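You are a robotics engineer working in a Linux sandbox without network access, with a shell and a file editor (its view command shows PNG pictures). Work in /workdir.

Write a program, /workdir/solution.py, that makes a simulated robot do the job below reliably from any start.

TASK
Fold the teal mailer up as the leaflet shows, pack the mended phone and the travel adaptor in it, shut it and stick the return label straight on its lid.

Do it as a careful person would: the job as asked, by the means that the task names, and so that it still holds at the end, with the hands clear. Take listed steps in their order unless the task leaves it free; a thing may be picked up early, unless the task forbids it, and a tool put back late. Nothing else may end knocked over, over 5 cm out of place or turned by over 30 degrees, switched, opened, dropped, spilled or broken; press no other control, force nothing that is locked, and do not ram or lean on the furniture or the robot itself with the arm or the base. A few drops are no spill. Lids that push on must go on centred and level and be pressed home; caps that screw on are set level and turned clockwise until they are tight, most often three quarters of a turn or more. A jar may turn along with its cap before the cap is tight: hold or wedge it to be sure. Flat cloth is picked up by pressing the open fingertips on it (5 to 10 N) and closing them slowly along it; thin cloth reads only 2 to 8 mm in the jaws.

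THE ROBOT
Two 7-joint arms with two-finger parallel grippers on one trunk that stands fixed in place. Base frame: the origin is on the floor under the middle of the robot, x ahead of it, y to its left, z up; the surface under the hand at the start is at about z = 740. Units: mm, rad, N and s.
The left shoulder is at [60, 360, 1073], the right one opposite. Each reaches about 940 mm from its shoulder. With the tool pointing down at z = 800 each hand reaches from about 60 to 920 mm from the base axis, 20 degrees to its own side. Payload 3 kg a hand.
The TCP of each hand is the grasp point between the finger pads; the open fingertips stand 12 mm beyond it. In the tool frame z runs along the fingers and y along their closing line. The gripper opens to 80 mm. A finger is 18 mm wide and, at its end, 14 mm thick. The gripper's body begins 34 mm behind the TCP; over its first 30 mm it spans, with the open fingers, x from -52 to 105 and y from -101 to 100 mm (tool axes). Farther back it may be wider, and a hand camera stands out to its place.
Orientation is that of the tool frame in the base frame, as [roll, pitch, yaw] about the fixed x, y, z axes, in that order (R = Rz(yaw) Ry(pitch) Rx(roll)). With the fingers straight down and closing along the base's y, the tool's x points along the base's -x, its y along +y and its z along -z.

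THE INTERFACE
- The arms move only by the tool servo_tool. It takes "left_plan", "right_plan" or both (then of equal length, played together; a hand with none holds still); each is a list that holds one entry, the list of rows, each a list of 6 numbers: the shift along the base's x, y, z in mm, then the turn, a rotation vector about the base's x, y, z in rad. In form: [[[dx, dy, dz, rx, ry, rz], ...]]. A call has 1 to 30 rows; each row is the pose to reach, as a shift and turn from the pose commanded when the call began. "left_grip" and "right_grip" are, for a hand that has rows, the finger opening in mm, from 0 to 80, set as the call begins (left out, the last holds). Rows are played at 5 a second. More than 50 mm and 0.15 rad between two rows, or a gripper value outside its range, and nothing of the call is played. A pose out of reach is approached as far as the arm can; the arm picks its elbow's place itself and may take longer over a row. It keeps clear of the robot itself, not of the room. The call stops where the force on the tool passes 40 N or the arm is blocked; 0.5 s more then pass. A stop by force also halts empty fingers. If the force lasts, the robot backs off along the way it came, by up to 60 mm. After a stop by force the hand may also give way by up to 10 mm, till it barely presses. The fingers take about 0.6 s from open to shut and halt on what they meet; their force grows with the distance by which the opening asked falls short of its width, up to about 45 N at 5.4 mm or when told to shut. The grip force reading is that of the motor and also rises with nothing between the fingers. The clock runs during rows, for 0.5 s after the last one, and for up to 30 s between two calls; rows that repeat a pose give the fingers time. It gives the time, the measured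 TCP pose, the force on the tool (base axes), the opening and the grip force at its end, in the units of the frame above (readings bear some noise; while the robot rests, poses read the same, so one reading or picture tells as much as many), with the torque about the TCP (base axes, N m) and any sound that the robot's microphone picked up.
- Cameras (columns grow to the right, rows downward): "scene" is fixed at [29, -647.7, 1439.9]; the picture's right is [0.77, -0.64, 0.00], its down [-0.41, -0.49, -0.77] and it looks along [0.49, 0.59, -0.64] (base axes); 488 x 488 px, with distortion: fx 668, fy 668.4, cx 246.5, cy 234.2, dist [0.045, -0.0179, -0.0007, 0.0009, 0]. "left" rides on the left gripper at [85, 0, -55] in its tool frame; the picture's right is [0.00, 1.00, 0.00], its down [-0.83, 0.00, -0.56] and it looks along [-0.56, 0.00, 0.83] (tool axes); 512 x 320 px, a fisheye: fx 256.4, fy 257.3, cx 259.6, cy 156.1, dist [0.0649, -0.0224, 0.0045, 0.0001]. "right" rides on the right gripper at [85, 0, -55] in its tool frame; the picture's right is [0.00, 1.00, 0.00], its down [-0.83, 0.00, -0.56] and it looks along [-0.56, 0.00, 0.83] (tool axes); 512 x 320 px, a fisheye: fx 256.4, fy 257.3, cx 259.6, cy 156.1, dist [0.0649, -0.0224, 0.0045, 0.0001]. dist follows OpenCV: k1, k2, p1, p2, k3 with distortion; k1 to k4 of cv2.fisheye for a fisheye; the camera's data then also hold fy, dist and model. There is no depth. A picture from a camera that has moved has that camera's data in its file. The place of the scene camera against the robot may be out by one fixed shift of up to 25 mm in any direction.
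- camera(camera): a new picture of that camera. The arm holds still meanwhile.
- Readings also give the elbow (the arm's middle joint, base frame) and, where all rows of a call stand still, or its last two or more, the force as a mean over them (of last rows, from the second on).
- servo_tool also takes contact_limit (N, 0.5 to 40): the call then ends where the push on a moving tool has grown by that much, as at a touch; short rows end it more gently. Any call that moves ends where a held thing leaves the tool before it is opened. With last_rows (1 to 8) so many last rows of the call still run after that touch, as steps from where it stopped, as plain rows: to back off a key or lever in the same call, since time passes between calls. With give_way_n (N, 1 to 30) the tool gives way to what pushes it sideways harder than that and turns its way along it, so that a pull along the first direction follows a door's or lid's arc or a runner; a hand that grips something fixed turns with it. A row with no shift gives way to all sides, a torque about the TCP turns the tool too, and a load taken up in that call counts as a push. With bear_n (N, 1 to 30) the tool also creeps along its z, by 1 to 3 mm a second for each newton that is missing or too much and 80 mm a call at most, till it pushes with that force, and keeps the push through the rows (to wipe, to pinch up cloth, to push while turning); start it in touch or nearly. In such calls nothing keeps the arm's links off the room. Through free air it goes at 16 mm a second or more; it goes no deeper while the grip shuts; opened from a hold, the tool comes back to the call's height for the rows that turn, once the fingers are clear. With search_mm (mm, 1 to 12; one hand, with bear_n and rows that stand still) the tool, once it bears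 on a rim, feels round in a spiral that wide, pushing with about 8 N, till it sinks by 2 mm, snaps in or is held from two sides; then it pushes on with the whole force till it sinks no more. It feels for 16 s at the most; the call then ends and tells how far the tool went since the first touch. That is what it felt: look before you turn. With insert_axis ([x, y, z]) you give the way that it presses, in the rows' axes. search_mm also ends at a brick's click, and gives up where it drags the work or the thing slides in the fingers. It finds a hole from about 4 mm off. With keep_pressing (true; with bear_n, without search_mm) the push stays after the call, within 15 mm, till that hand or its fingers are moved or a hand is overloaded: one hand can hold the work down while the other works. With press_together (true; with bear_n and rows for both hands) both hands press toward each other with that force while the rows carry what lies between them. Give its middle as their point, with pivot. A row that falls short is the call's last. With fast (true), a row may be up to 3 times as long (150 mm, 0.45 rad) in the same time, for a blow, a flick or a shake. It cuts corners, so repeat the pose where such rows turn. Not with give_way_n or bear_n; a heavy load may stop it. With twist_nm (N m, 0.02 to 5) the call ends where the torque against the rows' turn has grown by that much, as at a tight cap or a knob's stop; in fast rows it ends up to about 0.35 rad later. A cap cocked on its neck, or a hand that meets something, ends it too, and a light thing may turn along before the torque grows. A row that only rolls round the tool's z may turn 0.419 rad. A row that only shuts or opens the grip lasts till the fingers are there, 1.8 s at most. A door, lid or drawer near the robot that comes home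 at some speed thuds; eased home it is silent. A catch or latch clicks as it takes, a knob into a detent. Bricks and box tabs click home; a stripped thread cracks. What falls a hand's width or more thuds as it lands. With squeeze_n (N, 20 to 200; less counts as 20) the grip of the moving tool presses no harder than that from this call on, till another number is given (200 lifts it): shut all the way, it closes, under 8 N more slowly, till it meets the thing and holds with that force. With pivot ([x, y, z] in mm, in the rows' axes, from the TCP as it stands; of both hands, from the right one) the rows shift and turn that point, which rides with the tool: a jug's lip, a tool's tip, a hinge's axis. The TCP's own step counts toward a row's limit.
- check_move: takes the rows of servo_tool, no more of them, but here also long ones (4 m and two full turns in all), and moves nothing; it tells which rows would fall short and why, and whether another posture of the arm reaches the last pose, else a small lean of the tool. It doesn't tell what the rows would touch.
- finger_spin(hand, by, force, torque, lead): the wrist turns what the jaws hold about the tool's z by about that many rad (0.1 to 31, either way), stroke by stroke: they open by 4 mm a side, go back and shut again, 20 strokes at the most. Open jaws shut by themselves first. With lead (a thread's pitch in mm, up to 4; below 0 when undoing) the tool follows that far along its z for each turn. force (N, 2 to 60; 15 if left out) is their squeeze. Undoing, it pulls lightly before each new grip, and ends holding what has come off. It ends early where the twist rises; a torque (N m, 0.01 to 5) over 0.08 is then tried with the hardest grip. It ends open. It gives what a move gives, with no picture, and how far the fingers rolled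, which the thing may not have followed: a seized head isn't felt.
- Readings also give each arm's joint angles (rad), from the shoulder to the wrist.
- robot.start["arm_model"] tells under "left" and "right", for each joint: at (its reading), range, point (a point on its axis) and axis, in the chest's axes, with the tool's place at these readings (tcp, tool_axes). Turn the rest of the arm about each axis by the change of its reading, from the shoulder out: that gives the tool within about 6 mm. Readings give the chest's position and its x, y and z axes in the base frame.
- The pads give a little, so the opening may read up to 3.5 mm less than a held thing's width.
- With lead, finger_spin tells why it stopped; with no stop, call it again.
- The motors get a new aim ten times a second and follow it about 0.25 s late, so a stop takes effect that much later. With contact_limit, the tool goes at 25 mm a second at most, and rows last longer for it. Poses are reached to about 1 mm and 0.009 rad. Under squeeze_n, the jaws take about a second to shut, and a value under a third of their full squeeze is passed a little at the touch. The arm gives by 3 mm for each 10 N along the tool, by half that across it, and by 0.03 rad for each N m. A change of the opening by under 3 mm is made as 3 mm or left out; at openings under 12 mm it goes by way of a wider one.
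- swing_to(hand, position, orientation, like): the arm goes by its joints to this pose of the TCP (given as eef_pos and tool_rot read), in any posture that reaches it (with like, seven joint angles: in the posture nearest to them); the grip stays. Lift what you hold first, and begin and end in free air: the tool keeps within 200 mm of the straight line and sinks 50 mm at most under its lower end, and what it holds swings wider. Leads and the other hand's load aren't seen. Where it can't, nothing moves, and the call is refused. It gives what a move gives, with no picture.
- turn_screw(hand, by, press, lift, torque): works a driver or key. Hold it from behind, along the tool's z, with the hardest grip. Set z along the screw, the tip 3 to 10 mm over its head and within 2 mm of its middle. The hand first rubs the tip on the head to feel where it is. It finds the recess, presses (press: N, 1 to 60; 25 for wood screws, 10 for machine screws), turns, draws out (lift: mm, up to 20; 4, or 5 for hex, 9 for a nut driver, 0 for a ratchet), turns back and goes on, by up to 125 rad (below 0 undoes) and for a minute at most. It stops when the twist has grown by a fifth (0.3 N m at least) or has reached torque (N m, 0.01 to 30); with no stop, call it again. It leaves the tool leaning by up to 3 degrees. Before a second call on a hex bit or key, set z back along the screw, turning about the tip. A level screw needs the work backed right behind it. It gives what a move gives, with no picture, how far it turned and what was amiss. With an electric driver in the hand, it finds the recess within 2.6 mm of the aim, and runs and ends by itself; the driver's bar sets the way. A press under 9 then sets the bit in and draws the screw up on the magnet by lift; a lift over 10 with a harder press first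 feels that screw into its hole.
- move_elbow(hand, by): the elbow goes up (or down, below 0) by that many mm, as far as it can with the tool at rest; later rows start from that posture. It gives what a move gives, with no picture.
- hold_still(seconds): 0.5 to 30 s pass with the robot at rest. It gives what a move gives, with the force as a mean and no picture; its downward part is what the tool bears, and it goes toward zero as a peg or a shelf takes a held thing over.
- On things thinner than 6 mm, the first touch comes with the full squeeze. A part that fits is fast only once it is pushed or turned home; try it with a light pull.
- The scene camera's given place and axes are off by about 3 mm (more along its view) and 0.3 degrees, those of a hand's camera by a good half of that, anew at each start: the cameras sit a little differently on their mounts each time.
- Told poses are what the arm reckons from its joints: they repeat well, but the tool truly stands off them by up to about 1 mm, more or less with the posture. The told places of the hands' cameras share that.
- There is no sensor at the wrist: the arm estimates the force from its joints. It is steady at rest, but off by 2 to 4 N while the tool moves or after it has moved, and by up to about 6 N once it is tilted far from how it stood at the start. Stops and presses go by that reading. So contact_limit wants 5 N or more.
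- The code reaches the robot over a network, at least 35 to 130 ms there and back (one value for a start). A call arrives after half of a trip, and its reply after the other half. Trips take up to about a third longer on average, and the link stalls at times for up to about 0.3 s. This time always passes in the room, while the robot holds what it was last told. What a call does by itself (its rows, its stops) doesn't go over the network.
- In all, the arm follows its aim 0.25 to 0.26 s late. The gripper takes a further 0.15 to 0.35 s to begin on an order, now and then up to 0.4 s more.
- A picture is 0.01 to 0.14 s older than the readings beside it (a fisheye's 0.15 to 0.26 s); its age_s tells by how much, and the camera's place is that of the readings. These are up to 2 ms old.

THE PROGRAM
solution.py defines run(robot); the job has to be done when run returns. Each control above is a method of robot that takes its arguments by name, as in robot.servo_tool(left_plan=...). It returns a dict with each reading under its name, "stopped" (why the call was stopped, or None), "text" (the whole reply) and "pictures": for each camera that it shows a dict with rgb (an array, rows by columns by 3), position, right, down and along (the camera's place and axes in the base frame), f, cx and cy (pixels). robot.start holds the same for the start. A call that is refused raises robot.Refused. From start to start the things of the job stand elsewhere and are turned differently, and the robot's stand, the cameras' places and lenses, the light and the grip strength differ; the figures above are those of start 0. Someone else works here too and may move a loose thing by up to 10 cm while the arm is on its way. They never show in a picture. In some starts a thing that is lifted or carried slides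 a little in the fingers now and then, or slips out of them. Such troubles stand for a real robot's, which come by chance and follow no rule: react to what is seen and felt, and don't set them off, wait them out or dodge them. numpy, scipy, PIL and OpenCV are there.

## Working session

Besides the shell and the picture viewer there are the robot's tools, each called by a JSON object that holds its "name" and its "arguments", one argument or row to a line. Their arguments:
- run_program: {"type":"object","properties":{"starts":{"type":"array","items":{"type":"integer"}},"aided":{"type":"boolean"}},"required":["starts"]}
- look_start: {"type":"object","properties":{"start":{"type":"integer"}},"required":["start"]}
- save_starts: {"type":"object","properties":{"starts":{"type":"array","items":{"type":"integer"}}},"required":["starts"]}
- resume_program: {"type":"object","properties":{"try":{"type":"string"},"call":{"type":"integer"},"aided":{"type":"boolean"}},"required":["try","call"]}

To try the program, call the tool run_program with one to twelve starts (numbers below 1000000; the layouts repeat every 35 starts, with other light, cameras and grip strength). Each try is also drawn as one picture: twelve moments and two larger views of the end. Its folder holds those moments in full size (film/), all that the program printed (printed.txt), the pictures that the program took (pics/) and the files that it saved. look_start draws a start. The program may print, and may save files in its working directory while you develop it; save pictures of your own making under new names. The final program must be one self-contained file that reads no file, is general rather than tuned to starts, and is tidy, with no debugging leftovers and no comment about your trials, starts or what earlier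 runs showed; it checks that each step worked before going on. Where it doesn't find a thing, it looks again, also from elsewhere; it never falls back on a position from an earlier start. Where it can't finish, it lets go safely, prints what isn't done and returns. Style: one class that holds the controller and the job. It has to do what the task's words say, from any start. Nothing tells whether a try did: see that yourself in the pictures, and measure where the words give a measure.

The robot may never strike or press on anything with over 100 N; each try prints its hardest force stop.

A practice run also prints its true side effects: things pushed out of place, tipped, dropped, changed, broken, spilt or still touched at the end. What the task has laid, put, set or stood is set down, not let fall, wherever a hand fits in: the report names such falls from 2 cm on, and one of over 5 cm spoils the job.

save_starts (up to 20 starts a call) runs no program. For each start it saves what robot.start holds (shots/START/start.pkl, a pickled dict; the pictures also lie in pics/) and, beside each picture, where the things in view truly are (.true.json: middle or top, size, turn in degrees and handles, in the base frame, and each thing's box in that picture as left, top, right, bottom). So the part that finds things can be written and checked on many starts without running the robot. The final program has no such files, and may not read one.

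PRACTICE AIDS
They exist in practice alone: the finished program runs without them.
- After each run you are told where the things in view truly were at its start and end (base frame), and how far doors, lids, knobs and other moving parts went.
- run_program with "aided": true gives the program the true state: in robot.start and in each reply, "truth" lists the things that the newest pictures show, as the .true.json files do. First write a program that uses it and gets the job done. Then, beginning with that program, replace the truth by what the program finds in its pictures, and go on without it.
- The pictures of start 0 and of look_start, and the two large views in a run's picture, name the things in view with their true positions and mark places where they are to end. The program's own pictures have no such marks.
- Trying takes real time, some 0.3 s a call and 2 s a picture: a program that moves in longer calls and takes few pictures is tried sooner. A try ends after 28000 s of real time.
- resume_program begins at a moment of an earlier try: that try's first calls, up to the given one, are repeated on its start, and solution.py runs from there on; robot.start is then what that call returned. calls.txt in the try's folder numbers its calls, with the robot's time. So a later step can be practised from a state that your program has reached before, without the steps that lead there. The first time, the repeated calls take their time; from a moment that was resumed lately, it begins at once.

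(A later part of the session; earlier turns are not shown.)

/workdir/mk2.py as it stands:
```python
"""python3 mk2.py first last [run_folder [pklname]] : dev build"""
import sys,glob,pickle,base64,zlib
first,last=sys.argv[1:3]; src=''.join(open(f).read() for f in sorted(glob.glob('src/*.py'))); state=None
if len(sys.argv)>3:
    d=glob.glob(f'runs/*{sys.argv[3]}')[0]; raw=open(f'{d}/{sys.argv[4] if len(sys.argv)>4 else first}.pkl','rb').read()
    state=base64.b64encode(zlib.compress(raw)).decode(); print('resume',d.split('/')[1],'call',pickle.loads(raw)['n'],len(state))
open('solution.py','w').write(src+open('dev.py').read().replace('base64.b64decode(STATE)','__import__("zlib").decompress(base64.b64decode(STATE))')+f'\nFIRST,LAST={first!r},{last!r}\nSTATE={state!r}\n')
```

```bash
cd /workdir && wc -l src/*.py dev.py mk2.py && cat src/a_head.py src/b_arms.py
```

```text
  176 src/a_head.py
  201 src/b_arms.py
  253 src/c_eyes.py
  339 src/d_scene.py
  523 src/e_job.py
   70 dev.py
    7 mk2.py
 1569 total
"""Folds the teal mailer, packs the phone and the adaptor, shuts it and sticks the label on.

Lengths are in mm and angles in degrees. Poses are 4 x 4 matrices. The mailer's own frame has
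its origin on the table under the middle of its base, x to its right and y toward its lid.
"""
from heapq import heappop, heappush
from itertools import product
from types import SimpleNamespace

import cv2
import numpy as np
from numpy.linalg import inv, norm
from scipy.ndimage import map_coordinates
from scipy.spatial.transform import Rotation

SIDE = {'left': -1, 'right': 1}
OTHER = {'left': 'right', 'right': 'left'}


def vec(*values):
    return np.array(values, float)


def sind(angle):
    return np.sin(np.radians(angle))


def cosd(angle):
    return np.cos(np.radians(angle))


def wrap(angle):
    return (angle + 180) % 360 - 180


def at(x=0, y=0, z=0):
    pose = np.eye(4)
    pose[:3, 3] = x, y, z
    return pose


def turn(rotation_vector):
    pose = np.eye(4)
    pose[:3, :3] = cv2.Rodrigues(np.radians(vec(*rotation_vector)))[0]
    return pose


def rx(angle):
    return turn((angle, 0, 0))


def ry(angle):
    return turn((0, angle, 0))


def rz(angle):
    return turn((0, 0, angle))


def flat(x, y, yaw):
    return at(x, y) @ rz(yaw)


def yaw_of(pose):
    return np.degrees(np.arctan2(pose[..., 1, 0], pose[..., 0, 0]))


def apply(pose, points):
    """Carries 2D or 3D points by a pose, or by a stack of poses."""
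    n = np.shape(points)[-1]
    moved = points @ np.swapaxes(pose[..., :n, :n], -1, -2)
    return moved + (pose[:n, 3] if pose.ndim == 2 else pose[:, None, :n, 3])


def step_to(a, b):
    """The shift and the turn (a rotation vector in rad) that lead from pose a to pose b."""
    spin = Rotation.from_matrix(b[:3, :3] @ a[:3, :3].T).as_rotvec()
    return np.r_[b[:3, 3] - a[:3, 3], spin]


def between(a, b, share):
    step = step_to(a, b) * share
    pose = turn(np.degrees(step[3:])) @ a
    pose[:3, 3] = a[:3, 3] + step[:3]
    return pose


def tool(camera, tilt=0):
    """Fingers down with the camera toward this azimuth; tilt raises the view to that side."""
    return rz(camera - 180) @ ry(tilt) @ np.diag([-1.0, 1, -1, 1])


def put(point, attitude, spot=(0, 0, 12)):
    """The tool pose that brings a spot of the hand (the fingertips) to a point."""
    return at(*point[:3]) @ attitude @ at(*-vec(*spot))


def mirror(pose, side):
    """A tool pose at the mailer's right, or its mirror image at the left."""
    return np.diag([side, 1, 1, 1.0]) @ pose @ np.diag([1, side, 1, 1.0])


def loop(corners, step=6):
    """Points along a polygon, counterclockwise."""
    corners = np.array(corners, float)
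    if cv2.contourArea(corners.astype(np.float32), True) < 0:
        corners = corners[::-1]
    return np.vstack([np.linspace(a, b, int(norm(b - a) / step) + 2)[:-1]
                      for a, b in zip(corners, np.roll(corners, -1, 0))])


def rect(x0, x1, y0, y1):
    return [(x0, y0), (x1, y0), (x1, y1), (x0, y1)]


def rounded(hx, hy, r):
    return [((hx - r) * np.sign(cosd(q + 45)) + r * cosd(q + a),
             (hy - r) * np.sign(sind(q + 45)) + r * sind(q + a))
            for q in range(0, 360, 90) for a in (0, 45, 90)]


def raised(points, z):
    return np.c_[points, np.full(len(points), z)]


def gap(points, pose, half):
    """How far points lie outside a rectangle on the table (below 0 inside it)."""
    q = np.abs(apply(inv(pose), points)) - half
    return norm(np.maximum(q, 0), axis=-1) + np.minimum(q.max(-1), 0)


def blank_panels():
    """Each panel of the blank: its parent, a point and the axis of its crease, its outline."""
    def both(half):
        return half + [(-x, y) for x, y in half[::-1]]

    ear = [(84.9, 54.7), (129, 54.7), (132.4, 58), (132.4, 97), (106.5, 111.3), (84.9, 113)]
    wing = [(76.9, 117), (85, 118), (100, 126), (115, 141), (130, 160), (130, 189), (76.9, 206)]
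    inner = [(158.1, -48.5), (219.5, -45.5), (219.5, 45.5), (158.1, 48.5)]
    panels = {
        'base': (None, (0, 0), (0, 0), rect(-88.3, 88.3, -51.5, 51.5)),
        'front': ('base', (0, -51.5), (-1, 0),
                  both([(85, -51.5), (85, -114), (11, -114), (8, -106), (2, -103)])),
        'back': ('base', (0, 51.5), (1, 0), rect(-85, 85, 51.5, 114.5)),
        'lid': ('back', (0, 114.5), (1, 0), rect(-77, 77, 114.5, 214.1)),
        'flap': ('lid', (0, 214.1), (1, 0),
                 both([(71.5, 214.1), (71.5, 245), (68, 257), (59, 266.5), (46, 270)]))}
    for hand, side in SIDE.items():
        for name, parent, crease, outline in (
                ('front ear', 'front', 84.9, np.multiply(ear, (1, -1))),
                ('back ear', 'back', 84.9, ear),
                ('wing', 'lid', 76.9, wing),
                ('outer', 'base', 88.3, rect(88.3, 151.3, -53, 53)),
                ('top', hand + ' outer', 151.3, rect(151.3, 158.1, -48.5, 48.5)),
                ('inner', hand + ' top', 158.1, inner)):
            panels[f'{hand} {name}'] = (parent, (side * crease, 0), (0, -side),
                                        np.multiply(outline, (side, 1)))
    return {name: (parent, vec(*point, 0), vec(*axis, 0), loop(outline))
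            for name, (parent, point, axis, outline) in panels.items()}


PANELS = blank_panels()
BLANK = np.vstack([panel[3] for panel in PANELS.values()])
# The outline of a hand and its camera, seen along the fingers.
HAND = [(-28, -102), (28, -102), (28, -20), (107, -20), (107, 20), (28, 20), (28, 102), (-28, 102)]
# The loose things: half sizes, corner radius, height of the top, and the colour they show by.
THINGS = {'phone': (vec(28.5, 60), 8, 16, 'orange'),
          'adaptor': (vec(21, 23), 4, 22, 'bright'),
          'label': (vec(44, 32), 1, 75.3, 'bright')}


class Trouble(Exception):
    """A step did not work."""


class MailerJob:
    """Controls the robot and does the job."""

    TABLE = 740
    CELL = 3

    def __init__(self, robot):
        self.robot = robot
        self.last = robot.start
        self.arm_model = robot.start.get('arm_model')
        self.chest = at(*robot.start['chest position'])
        self.chest[:3, :3] = np.transpose(robot.start['chest axes'])
        self.aim = {hand: self.pose(hand) for hand in SIDE}
        self.mount = {hand: np.eye(4) for hand in SIDE}
        self.grid = np.stack(np.meshgrid(np.arange(200.0, 1050, self.CELL),
                                         np.arange(-600.0, 780, self.CELL), indexing='ij'), -1)
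        self.box = at(z=self.TABLE)
        self.folds = {}
        self.things = {}
        self.travel_height = 950
        self.clicked = False

    # ---------------------------------------------------------------- moving

    def pose(self, hand):
        pose = at(*self.last[hand + '_eef_pos'])
        pose[:3, :3] = Rotation.from_euler('xyz', self.last[hand + '_tool_rot']).as_matrix()
        return pose

    def here(self, hand):
        """The pose that a hand was last sent to, in the mailer's frame."""
        return inv(self.box) @ self.aim[hand]

    def force(self, hand):
        return vec(*self.last[hand + '_ft_force'])

    def width(self, hand):
        return self.last[hand + '_width']

    def rows_along(self, paths, step, turn_step):
        """Cuts the hands' paths into rows that keep in step and slow down at the end."""
        count = max(len(path) for path in paths.values())
        paths = {hand: [self.aim[hand]] + path + path[-1:] * (count - len(path))
                 for hand, path in paths.items()}
        legs = np.array([[step_to(a, b) for a, b in zip(path, path[1:])]
                         for path in paths.values()])
        lengths = norm(legs[..., :3], axis=2).max(0)
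        angles = np.degrees(norm(legs[..., 3:], axis=2).max(0))
        cost = np.maximum(np.maximum(lengths / step, angles / turn_step), 1e-6)
        marks = np.r_[0, np.cumsum(cost)]
        tail = vec(0, 0.12, 0.42, 1.02) if lengths[-1] / cost[-1] > 12 else vec(0)
        tail = marks[-1] - tail[tail < marks[-1]][::-1]
        rows = []
        for mark in np.r_[np.linspace(0, tail[0], int(tail[0] - 1e-6) + 2)[1:-1], tail]:
            leg = min(np.searchsorted(marks, mark, 'right') - 1, count - 1)
            rows.append({hand: between(path[leg], path[leg + 1], (mark - marks[leg]) / cost[leg])
                         for hand, path in paths.items()})
        return rows

    def go(self, paths, grips=None, step=45, turn_step=8, hold=0, frame=None, load=False,
           **options):
        """Moves hands through poses (in the mailer's frame unless another is given).

        With load, the call's stop for a thing that has left the jaws raises Trouble.
        """
        frame = self.box if frame is None else frame
        paths = {hand: list(frame @ np.reshape(path, (-1, 4, 4))) for hand, path in paths.items()}
        rows = self.rows_along(paths, step, turn_step)
        rows += rows[-1:] * hold
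        restarts = 0
        while rows:
            count = 20 if len(rows) > 30 else len(rows)
            plans = {hand: np.array([step_to(self.aim[hand], row[hand]) for row in rows[:count]])
                     for hand in paths}
            far = np.max([norm(plan[:, 3:], axis=1) for plan in plans.values()], 0) > 2.9
            count = max(far.argmax(), 1) if far.any() else count
            self.last = self.robot.servo_tool(
                **{hand + '_plan': [plan[:count].tolist()] for hand, plan in plans.items()},
                **{hand + '_grip': grip for hand, grip in (grips or {}).items()}, **options)
            stopped, short = self.last['stopped'], 'out of reach' in self.last['text']
            self.clicked |= 'click' in self.last['text']
            for hand in paths:
                astray = stopped or short or 'bear_n' in options
                self.aim[hand] = self.pose(hand) if astray else rows[count - 1][hand]
            misses = [max(norm(step_to(self.aim[hand], row[hand]) * vec(1, 1, 1, 90, 90, 90))
                          for hand in paths) for row in rows[:count]]
            if stopped and 'held thing' in stopped and not load and restarts < 4:
                restarts, count = restarts + 1, np.argmin(misses)
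            elif stopped and 'contact_limit' in options:
                return
            elif stopped or (short and misses[-1] > 4):
                raise Trouble(stopped or 'a pose is out of reach')
            rows = rows[count:]

    def move(self, hand, path, grip=None, **options):
        self.go({hand: path}, None if grip is None else {hand: grip}, **options)

    def jaws(self, hand, grip, hold=3):
        self.move(hand, self.here(hand), grip, hold=hold)

    def lift(self, hand, by, grip=None, **options):
        self.move(hand, at(z=by) @ self.here(hand), grip, **options)

    def withdraw(self, hand, by):
        self.move(hand, self.here(hand) @ at(z=-by))

    def rise(self, hand, height):
        if self.aim[hand][2, 3] < height - 1:
            self.lift(hand, height - self.aim[hand][2, 3])

    # ---------------------------------------------------------------- postures

    def links(self, hand, joints):
        """For many sets of joint angles: the tool's place and axes, the joints' points and axes."""
        model, points, axes = self.arm_model[hand], [], []
        chain = np.tile(self.chest, (len(joints), 1, 1))
        for angle, rest, point, axis in zip(joints.T, model['at'], np.array(model['point']),
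                                            np.array(model['axis'])):
            points.append(chain[:, :3, :3] @ point + chain[:, :3, 3])
            axes.append(chain[:, :3, :3] @ axis)
            link = np.tile(np.eye(4), (len(joints), 1, 1))
            link[:, :3, :3] = Rotation.from_rotvec(np.outer(angle - rest, axis)).as_matrix()
            link[:, :3, 3] = point - link[:, :3, :3] @ point
            chain = chain @ link
        return (chain[:, :3, :3] @ model['tcp'] + chain[:, :3, 3],
                chain[:, :3, :3] @ np.transpose(model['tool_axes']),
                np.stack(points, 1), np.stack(axes, 1))

    def track(self, hand, joints, pose, rounds):
        """Draws many sets of joint angles toward a tool pose; gives them and their misses."""
        for _ in range(rounds):
            place, attitude, points, axes = self.links(hand, joints)
            miss = np.c_[(pose[:3, 3] - place) / 400,
                         Rotation.from_matrix(pose[:3, :3] @ attitude.swapaxes(1, 2)).as_rotvec()]
            effect = np.concatenate([np.cross(axes, place[:, None] - points) / 400, axes], 2)
            damped = effect.swapaxes(1, 2) @ effect + 1e-3 * np.eye(6)
            change = (effect @ np.linalg.solve(damped, miss[..., None]))[..., 0]
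            joints = joints + change / np.maximum(1, np.abs(change).max(1, keepdims=True) / 0.4)
        return joints, norm(miss, axis=1)

    def arm_balls(self, hand, joints):
        """Middles of balls along an arm from its elbow to its hand."""
        place, attitude, points, axes = self.links(hand, joints)
        elbow, wrist, along = points[:, 3], points[:, 4], attitude[:, :, 2]
        return np.stack([elbow, (elbow + wrist) / 2, (elbow + 3 * wrist) / 4, wrist,
                         wrist - 70 * axes[:, 5], wrist - 45 * axes[:, 5] + (elbow - wrist) / 3,
                         place - 235 * along, place - 150 * along], 1)

    def posture_for(self, hand, path):
        """The joint angles from which an arm follows a path best, and their score.

        They keep off the joints' ends, the other arm and the table, with the elbow outside.
        """
        low, high = np.transpose(self.arm_model[hand]['range'])
        now = vec(*self.last[hand + '_joint angles'])
        scatter = np.random.default_rng(0).normal(0, 1, (150, 7)) * (1, 0.6, 1, 0.2, 0.9, 0.5, 1.6)
        joints = np.vstack([now, vec(0.3, 0.2, 0.1, 2.2, 0, 0.7, -0.7) + scatter])
        joints = self.track(hand, joints, path[0], 30)[0]
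        first = joints = (joints - (low + high) / 2 + np.pi) % (2 * np.pi) - np.pi + (low + high) / 2
        other = self.arm_balls(OTHER[hand], np.array([self.last[OTHER[hand] + '_joint angles']]))[0]
        margin, outside, free = (np.full(len(joints), enough) for enough in (0.4, 330.0, 60.0))
        for a, b in zip(path[:1] + path, path):
            step = step_to(a, b)
            count = int(max(norm(step[:3]) / 40, np.degrees(norm(step[3:])) / 8)) + 1
            for k in range(count):
                joints, miss = self.track(hand, joints, between(a, b, (k + 1) / count), 3)
                balls = self.arm_balls(hand, joints)
                room = np.minimum(joints - low - 0.35 * np.eye(7)[3], high - joints).min(1)
                margin = np.minimum(margin, room - 20 * np.maximum(miss - 0.005, 0))
                sideways = -SIDE[hand] * balls[:, 0, 1]
                outside = np.min([outside, sideways, 880 - sideways, balls[:, 0, 2] - 850], 0)
                free = np.min([free, norm(balls[:, :, None] - other, axis=3).min((1, 2)) - 110,
                               balls[:, :6, 2].min(1) - self.TABLE - 65], 0)
        score = margin + outside / 600 + free / 100 - 0.03 * norm(first - now, axis=1)
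        return first[score.argmax()], score.max()

    def reach(self, hand, path, grip=None, height=None, frame=None):
        """Takes a hand from above to the first pose of a path, in a posture that suits all of it."""
        height = height or self.travel_height
        path = list((self.box if frame is None else frame) @ np.array(path))
        top = at(z=max(height - path[0][2, 3], 0)) @ path[0]
        self.rise(hand, height)
        for out in (0, 100, 200, 50, 150):
            stage = at(0, -SIDE[hand] * out, out / 4) @ top
            posture, _ = self.posture_for(hand, [stage, top] + path)
            try:
                self.last = self.robot.swing_to(
                    hand=hand, position=stage[:3, 3].tolist(), like=posture.tolist(),
                    orientation=Rotation.from_matrix(stage[:3, :3]).as_euler('xyz').tolist())
            except self.robot.Refused:
                continue
            self.aim[hand] = self.pose(hand)
            if self.last['stopped']:
                raise Trouble(self.last['stopped'])
            break
        self.move(hand, [top, path[0]], grip, frame=np.eye(4))

    def home(self, hand):
        """Puts a hand out of the way on its own side."""
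        y = self.box[1, 3] / 2 - SIDE[hand] * 300
        self.reach(hand, [at(540, y, 980) @ tool(180)], frame=np.eye(4))
```

```bash
cd /workdir && cat src/c_eyes.py dev.py mk2.py
```

```text
    # ---------------------------------------------------------------- pictures

    def hand_balls(self, hand, own):
        """Balls (middle and radius) that wrap a hand, and its arm unless it is the viewer's."""
        half = self.last[hand + '_width'] / 2
        balls = [(0, side * (half + y), z, r) for side in (-1, 1)
                 for y, z, r in ((7, 4, 14), (10, -12, 17), (13, -28, 20))]
        balls += [(0, y, z, 35) for y in range(-75, 76, 25) for z in (-60, -95)]
        if not own:
            balls += [(85, 0, -55, 28), (50, 0, -70, 20), (-37, 0, -55, 26),
                      (0, 0, -150, 75), (0, 0, -210, 75)]
        balls = np.array(balls, float)
        balls[:, :3] = apply(self.pose(hand), balls[:, :3])
        arm = self.arm_balls(hand, np.array([self.last[hand + '_joint angles']]))[0]
        return balls if own else np.vstack([balls, raised(arm, 80)])

    def view_of(self, hand, picture):
        """A picture as colour maps, balanced on the grey of the table, with its camera."""
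        rgb = np.asarray(picture['rgb'], np.float32)
        grey = (np.ptp(rgb, axis=2) < 0.28 * rgb.max(2)) & (rgb.max(2) > 80)
        white = np.median(rgb[grey], 0) if grey.sum() > 500 else rgb.mean()
        red, green, blue = np.moveaxis(rgb / white, 2, 0)
        bright = (red + green + blue) / 3
        slope = np.hypot(*np.gradient(np.log(cv2.GaussianBlur(bright, (0, 0), 1.2) + 0.05)))
        camera = at(*picture['position'])
        camera[:3, :3] = np.array([picture[axis] for axis in ('right', 'down', 'along')]).T
        return SimpleNamespace(
            hand=hand, camera=camera, dist=picture['dist'],
            focal=vec(picture['f'], picture['fy']),
            middle=vec(picture['cx'], picture['cy']) - 0.5,
            balls=np.vstack([self.hand_balls(h, h == hand) for h in SIDE]),
            maps={'teal': green - red - 2 * np.maximum(blue - green - 0.03, 0),
                  'orange': red - green, 'dark': 1 - blue, 'bright': bright,
                  'busy': cv2.dilate(slope, np.ones((5, 5), np.uint8))})

    def picture(self, hand):
        return self.view_of(hand, self.robot.camera(camera=hand)['pictures'][hand])

    def project(self, view, points):
        p = apply(inv(view.camera @ self.mount[view.hand]), points)
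        r = norm(p[:, :2], axis=1) + 1e-9
        angle = np.arctan2(r, p[:, 2])
        angle = np.minimum(angle, 1.5)
        bent = angle * np.polyval([*view.dist[::-1], 1], angle ** 2)
        return view.middle + view.focal * p[:, :2] * (bent / r)[:, None]

    def in_sight(self, view, points):
        """Which points lie in the picture and are not hidden by the robot."""
        pixels = self.project(view, points)
        seen = ((pixels > 4) & (pixels < vec(*view.maps['teal'].shape[::-1]) - 5)).all(1)
        rays = points[seen] - view.camera[:3, 3]
        length = norm(rays, axis=1, keepdims=True)
        middles = view.balls[:, :3] - view.camera[:3, 3]
        ahead = rays / length @ middles.T
        nearest = np.clip(ahead, 0, length)
        miss = (middles ** 2).sum(1) - 2 * nearest * ahead + nearest ** 2
        seen[seen] = (miss > view.balls[:, 3] ** 2).all(1)
        return seen

    def sample(self, views, colour, points):
        """A colour at points in space, blended over the views; nan where none shows them."""
        total, weight = np.zeros((2, len(points)))
        for view in views:
            share = self.in_sight(view, points) / norm(points - view.camera[:3, 3], axis=1) ** 8
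            pixels = self.project(view, points)
            total += share * map_coordinates(view.maps[colour], pixels.T[::-1], order=1)
            weight += share
        return total / np.where(weight > 0, weight, np.nan)

    def chart(self, views, colour, height):
        """The colour over the chart of the table, at a height above it."""
        points = raised(self.grid.reshape(-1, 2), self.TABLE + height)
        return self.sample(views, colour, points).reshape(self.grid.shape[:2])

    def match(self, chart, weights, radius, yaws):
        """The pose at which a pattern (weights by points in its frame) fits a chart best."""
        span = np.arange(-(radius // self.CELL), radius // self.CELL + 1) * self.CELL
        patch = np.stack(np.meshgrid(span, span, indexing='ij'), -1)
        chart = np.nan_to_num(chart).astype(np.float32)
        best = (-np.inf, None)
        for yaw in yaws:
            kernel = weights(apply(rz(-yaw), patch)).astype(np.float32)
            score = cv2.filter2D(chart, -1, kernel, borderType=cv2.BORDER_CONSTANT)
            cell = np.unravel_index(score.argmax(), score.shape)
            if score[cell] > best[0]:
                best = score[cell], at(z=self.TABLE) @ flat(*self.grid[cell], yaw)
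        return best

    def cover(self, view, faces):
        """Where the faces that are turned to the camera lie in the picture, in half pixels."""
        mask = np.zeros(np.multiply(view.maps['teal'].shape, 2), np.uint8)
        loops = [self.project(view, face).astype(np.float32) for face in faces]
        facing = [cv2.contourArea(points, True) < 0 for points in loops]
        for points, shown in zip(loops, facing):
            if shown:
                cv2.fillPoly(mask, [np.round(points * 16).astype(np.int32)], 1, shift=3)
        return mask, loops, facing

    def edges(self, view, faces, colour, reach):
        """Seeks the outline of the faces in a picture, up to reach pixels from where it should be.

        Gives the points' numbers, the outward normals, the offsets found and the share found.
        """
        mask, loops, facing = self.cover(view, faces)
        mask = cv2.morphologyEx(mask, cv2.MORPH_CLOSE, np.ones((5, 5), np.uint8))
        tangents = np.vstack([np.roll(p, -1, 0) - np.roll(p, 1, 0) for p in loops])
        normals = tangents[:, ::-1] * (-1, 1) / (norm(tangents, axis=1, keepdims=True) + 1e-9)
        pixels = np.vstack(loops)

        def profile(image, offsets, scale=1):
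            spots = pixels[:, None] + normals[:, None] * offsets[:, None]
            return map_coordinates(image, (spots * scale).T[::-1], order=1, mode='nearest').T

        covered = profile(mask, vec(-2, 1.5, 3.5), 2)
        index = np.flatnonzero(np.repeat(facing, [len(p) for p in loops])
                               & (covered == (1, 0, 0)).all(1)
                               & self.in_sight(view, np.vstack(faces)))
        pixels, normals = pixels[index], normals[index]
        offsets = np.arange(-reach - 2, reach + 2.1, 0.5)
        values = profile(view.maps[colour], offsets)
        fall = np.maximum(values[:, :-4] - values[:, 4:], 0)
        offsets, rows = offsets[2:-2], np.arange(len(index))
        likely = fall * np.exp(-(offsets / reach) ** 2 / 2)
        if colour == 'teal':
            likely *= np.clip(1.5 - values[:, 4:] / (fall + 1e-3), 0, 1)
        peak = likely[:, 2:-2].argmax(1) + 2
        near = peak[:, None] + np.arange(-2, 3)
        weight = fall[rows[:, None], near] ** 2 + 1e-9
        found = (weight * offsets[near]).sum(1) / weight.sum(1)
        good = likely[rows, peak] > 0.06
        return index[good], normals[good], found[good], len(index)

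    def fit(self, views, model, spread, colour, reaches=(16, 12, 8, 5, 4, 3, 3)):
        """Fits model(x), a list of faces, to its outline in the views; x is 0 +- spread.

        Gives x, the share of the outline that lies where it should, and the doubt left in x.
        """
        x, prior = np.zeros(len(spread)), np.diag(1 / np.square(spread))
        for reach in reaches:
            faces = model(x)
            found = [self.edges(view, faces, colour, reach) for view in views]

            def outward(state):
                points = np.vstack(model(state))
                return np.concatenate([(self.project(view, points[index]) * normals).sum(1)
                                       for view, (index, normals, _, _) in zip(views, found)])

            now = outward(x)
            slopes = np.array([(outward(x + d) - now) / 0.05 for d in np.eye(len(x)) * 0.05]).T
            offsets, change = np.concatenate([f[2] for f in found]), np.zeros(len(x))
            for _ in range(6):
                miss = offsets - slopes @ change
                weighted = slopes.T / (1 + (miss / (reach / 4)) ** 2) ** 2 / reach
                known = weighted @ slopes + prior
                change = np.linalg.solve(known, weighted @ offsets - prior @ x)
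            x = x + change
        model(x)
        share = (np.abs(miss) < 1.5).sum() / max(sum(f[3] for f in found), 20)
        return x, share, np.sqrt(np.diag(inv(known)))

    # ---------------------------------------------------------------- finding things

    @staticmethod
    def mailer_faces(pose, folds):
        """Both faces of each panel, with the creases folded by these angles."""
        poses, faces = {None: pose @ at(z=1.5)}, []
        for name, (parent, point, axis, outline) in PANELS.items():
            poses[name] = poses[parent] @ at(*point) @ turn(axis * folds.get(name, 0)) @ at(*-point)
            faces += [apply(poses[name], raised(outline, 1.5)),
                      apply(poses[name], raised(outline[::-1], -1.5))]
        return faces

    def find_blank(self, views):
        """The pose of the flat blank, wherever it lies, or None."""
        mask = np.zeros((601, 601), np.uint8)
        for face in self.mailer_faces(at(300, 300), {}):
            cv2.fillPoly(mask, [face[:, 1::-1].round().astype(np.int32)], 1)
        pattern = 2.0 * mask - cv2.dilate(mask, np.ones((41, 41), np.uint8))
        chart = np.clip(self.chart(views, 'teal', 3) / 0.1 - 1.3, -1, 1)
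        _, pose = self.match(chart, lambda p: map_coordinates(pattern, (p + 300).T, order=0).T,
                             300, range(0, 360, 5))
        x, share, _ = self.fit(views, lambda x: self.mailer_faces(pose @ flat(*x), {})[::2],
                               (20, 20, 5), 'teal')
        return pose @ flat(*x) if share > 0.5 else None

    def calibrate(self, views):
        """Finds how each camera sits on its mount, from views of the flat blank from all round."""
        def model(x):
            for hand, part in zip(SIDE, x[3:].reshape(2, 6)):
                self.mount[hand] = at(*part[:3]) @ turn(part[3:])
            return self.mailer_faces(self.box @ flat(*x[:3]), {})[::2]

        spread = (5, 5, 2) + (2, 2, 2, 0.2, 0.2, 0.2) * 2
        self.box = self.box @ flat(*self.fit(views, model, spread, 'teal', (6, 4, 3, 3))[0][:3])

    def find_thing(self, name, views, base=0, within=None):
        """The pose of the phone, the adaptor or the label, or None if the views don't show it.

        It lies base above the table, and within a mask of the chart if one is given.
        """
        half, radius, height, colour = THINGS[name]
        chart = self.chart(views, colour, base + height)

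        def band(p, low, high, middle=np.eye(4), size=half):
            inside = (gap(p, middle, size) > low) & (gap(p, middle, size) <= high)
            return inside / inside.sum()

        if name == 'phone':
            chart, yaws, least = np.clip(chart / 0.3, 0, 1), range(0, 180, 6), 0.25

            def weights(p):
                return band(p, -4, 1) - band(p, -99, -9) - band(p, 14, 24)
        elif name == 'label':
            chart, yaws, least = np.clip(chart - 0.8, -0.4, 0.3), range(-180, 1, 5), 0.25

            def weights(p):
                feeder = band(p, -99, -3, at(0, 51), vec(60, 59)) * (gap(p, np.eye(4), half) > 4)
                return band(p, -99, -2) - feeder / feeder.sum()
        else:
            plain = (chart > 0.55) & (self.chart(views, 'teal', base + height) < 0.08)
            level = cv2.blur(np.where(plain, chart, 0), (41, 41))
            level /= cv2.blur(plain * 1.0, (41, 41)) + 1e-6
            chart = np.where(plain, np.clip(chart / (level + 1e-6) - 1, -0.1, 0.3), 0)
            yaws, least = range(0, 180, 10), 0.07

            def weights(p):
                return band(p, -99, -2) - band(p, 3, 14)
        if within is not None:
            chart = np.where(within, chart, 0)
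        score, pose = self.match(chart, weights, 130 if name == 'label' else 90, yaws)
        return self.fit_thing(name, views, pose @ at(z=base)) if score > least else None

    def fit_thing(self, name, views, pose):
        half, radius, height, colour = THINGS[name]
        outline = loop(rounded(*half, radius), 3)
        levels = (height, 2) if name == 'phone' else (height,)
        x, share, _ = self.fit(
            views, lambda x: [apply(pose @ flat(*x), raised(outline, z)) for z in levels],
            (5, 5, 8), 'dark' if name == 'phone' else colour, (6, 5, 4, 3, 3))
        return pose @ flat(*x) if share > 0.45 else None

    def measure(self, views, doubts=None):
        """Corrects the mailer's pose and folds by the views; tells whether they agree with it."""
        names = list(PANELS)[1:]
        guess = vec(*(self.folds.get(name, 0) for name in names))
        spread = [5, 5, 2] + [(doubts or {}).get(name, 3) for name in names]
        x, share, _ = self.fit(
            views, lambda x: self.mailer_faces(self.box @ flat(*x[:3]),
                                               dict(zip(names, guess + x[3:]))), spread, 'teal')
        if share > 0.5:
            self.box, self.folds = self.box @ flat(*x[:3]), dict(zip(names, guess + x[3:]))
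        return share > 0.5


import pickle,base64,traceback,os,time
np.set_printoptions(precision=1,suppress=True,linewidth=200)
LONG={'front':'front wall','back':'back wall','lid':'lid','flap':'tuck flap'}
for _h in SIDE: LONG.update({_h+' front ear':_h+' front ear',_h+' back ear':_h+' back ear',_h+' wing':_h+' lid wing',_h+' outer':_h+' outer wall',_h+' top':_h+' wall top',_h+' inner':_h+' inner wall'})
TRUE={'phone':'mended phone','adaptor':'travel adaptor','label':'return label'}
class Spy:
    def __init__(s,r,job): s.r=r; s.job=job; s.start=r.start; s.Refused=r.Refused
    def __getattr__(s,name):
        def call(**kw):
            j=s.job
            try: out=getattr(s.r,name)(**kw)
            except s.Refused as e: j.log('refused',name,str(e)[:80]); raise
            j.n+=1
            for t in out.get('truth') or []: j.th[t['name']]=dict(t,n=j.n)
            ex=[l[:200] for l in out['text'].split('\n') if l and not l.startswith(('left_','right_','chest','clock','left joints allow','right joints allow','stops so'))]
            if name!='camera':
                if ex: j.log('#',ex)
                j.calls.append((j.n,name,{h:(j.box,out[h+'_eef_pos'],out[h+'_tool_rot'],out[h+'_ft_force'],out[h+'_width']) for h in SIDE if h+'_plan' in kw or kw.get('hand')==h},sys._getframe(1).f_back and [f.name+':'+str(f.lineno) for f in traceback.extract_stack() if f.name not in('go','move','call','run','jaws','lift')][-2:]))
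            return out
        return call
import sys
class Dev(MailerJob):
    def log(s,*a): print(f'[{s.n}]',*a,file=LOGF,flush=True)
    def view_of(s,hand,picture):
        v=super().view_of(hand,picture); v.raw=(hand,picture,s.last and {k:x for k,x in s.last.items() if k not in('pictures','truth','text')}); v.n=s.n; return v
    def keep(s,kind,views,**kw):
        pickle.dump(dict(kind=kind,step=s.step,views=[v.raw for v in views],box=s.box,folds=dict(s.folds),mount=dict(s.mount),truth=dict(s.th),things=dict(s.things),**kw),open(f'see_{s.n:03d}_{kind}.pkl','wb'))
    def err(s,P,name):
        t=s.th.get(name)
        if P is None or not t: return 'none'
        T=at(*t['centre'][:2],740)@rz(t['yaw']); d=inv(T)@P; m={'mended phone':180,'travel adaptor':90}.get(name,360)
        return '(%.1f %.1f %.1f)'%(*d[:2,3],(yaw_of(d)+m/2)%m-m/2)+('' if t['n']>=s.n-1 else 'old')
    def fit(s,*a,**k):
        r=super().fit(*a,**k); s.share=r[1]; return r
    def measure(s,views,doubts=None):
        s.keep('measure',views,doubts=doubts); e0=s.err(s.box,'teal mailer'); ok=super().measure(views,doubts); o=[]
        for n,l in LONG.items():
            t=s.th.get('teal mailer '+l)
            if t and t['n']>=s.n-1 and (abs(t['now']-s.folds.get(n,0))>4 or n in(doubts or {})): o.append(f"{n}={s.folds.get(n,0):.0f}/{t['now']:.0f}")
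        s.log('measure',ok,f'{s.share:.2f}',e0,'->',s.err(s.box,'teal mailer'),*o); return ok
    def find_blank(s,views):
        p=super().find_blank(views); s.log('blank',f'{s.share:.2f}',s.err(p,'teal mailer'),None if p is None else (p[:2,3],round(yaw_of(p)))); return p
    def calibrate(s,views):
        s.keep('calibrate',views); super().calibrate(views); s.log('calibrated',f'{s.share:.2f}',s.err(s.box,'teal mailer'),*[m[:3,3] for m in s.mount.values()])
    def map_table(s,views):
        s.keep('map',views); super().map_table(views); s.log('edge %.0f end %.0f'%(s.edge,s.end))
    def fit_thing(s,name,views,pose):
        if len(views)==1: s.keep(name,views,pose=pose)
        p=super().fit_thing(name,views,pose); s.log(name,f'{s.share:.2f}',s.err(p,TRUE[name]),pose[:2,3]); return p
    def label_offset(s,place):
        p=super().label_offset(place); s.log('label offset',f'{s.share:.2f}',p[:2,3],round(yaw_of(p),1),s.err(place@p,'return label')); return p
    def posture_for(s,hand,path):
        r=super().posture_for(hand,path)
        if r[1]<0.75 and sys._getframe(1).f_code.co_name=='reach': s.log('posture',hand,round(r[1],2))
        return r
def run(robot):
    global LOGF; LOGF=open('log.txt','w'); j=Dev(robot); j.n=0; j.th={}; j.calls=[]
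    if STATE: j.__dict__.update(pickle.loads(base64.b64decode(STATE)))
    j.robot=Spy(robot,j); j.calls=[]; S=j.STEPS; t0=time.time()
    try:
        for k in range(S.index(FIRST),len(S)+1):
            j.step=S[k] if k<len(S) else 'end'
            pickle.dump({n:v for n,v in j.__dict__.items() if n not in('robot','last','grid','calls')},open(j.step+'.pkl','wb'))
            if k>S.index(LAST): print('DONE'); break
            j.log('==',j.step,round(j.last['clock']),round(time.time()-t0)); getattr(j,j.step)()
    except Trouble as e:
        print('TROUBLE',j.step,j.n,e,[f'{f.name}:{f.lineno}' for f in traceback.extract_tb(e.__traceback__)][1:4])
        for c in('scene','left','right'): j.robot.camera(camera=c)
    finally: pickle.dump(j.calls,open('calls.pkl','wb'))
"""python3 mk2.py first last [run_folder [pklname]] : dev build"""
import sys,glob,pickle,base64,zlib
first,last=sys.argv[1:3]; src=''.join(open(f).read() for f in sorted(glob.glob('src/*.py'))); state=None
if len(sys.argv)>3:
    d=glob.glob(f'runs/*{sys.argv[3]}')[0]; raw=open(f'{d}/{sys.argv[4] if len(sys.argv)>4 else first}.pkl','rb').read()
    state=base64.b64encode(zlib.compress(raw)).decode(); print('resume',d.split('/')[1],'call',pickle.loads(raw)['n'],len(state))
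open('solution.py','w').write(src+open('dev.py').read().replace('base64.b64decode(STATE)','__import__("zlib").decompress(base64.b64decode(STATE))')+f'\nFIRST,LAST={first!r},{last!r}\nSTATE={state!r}\n')
```

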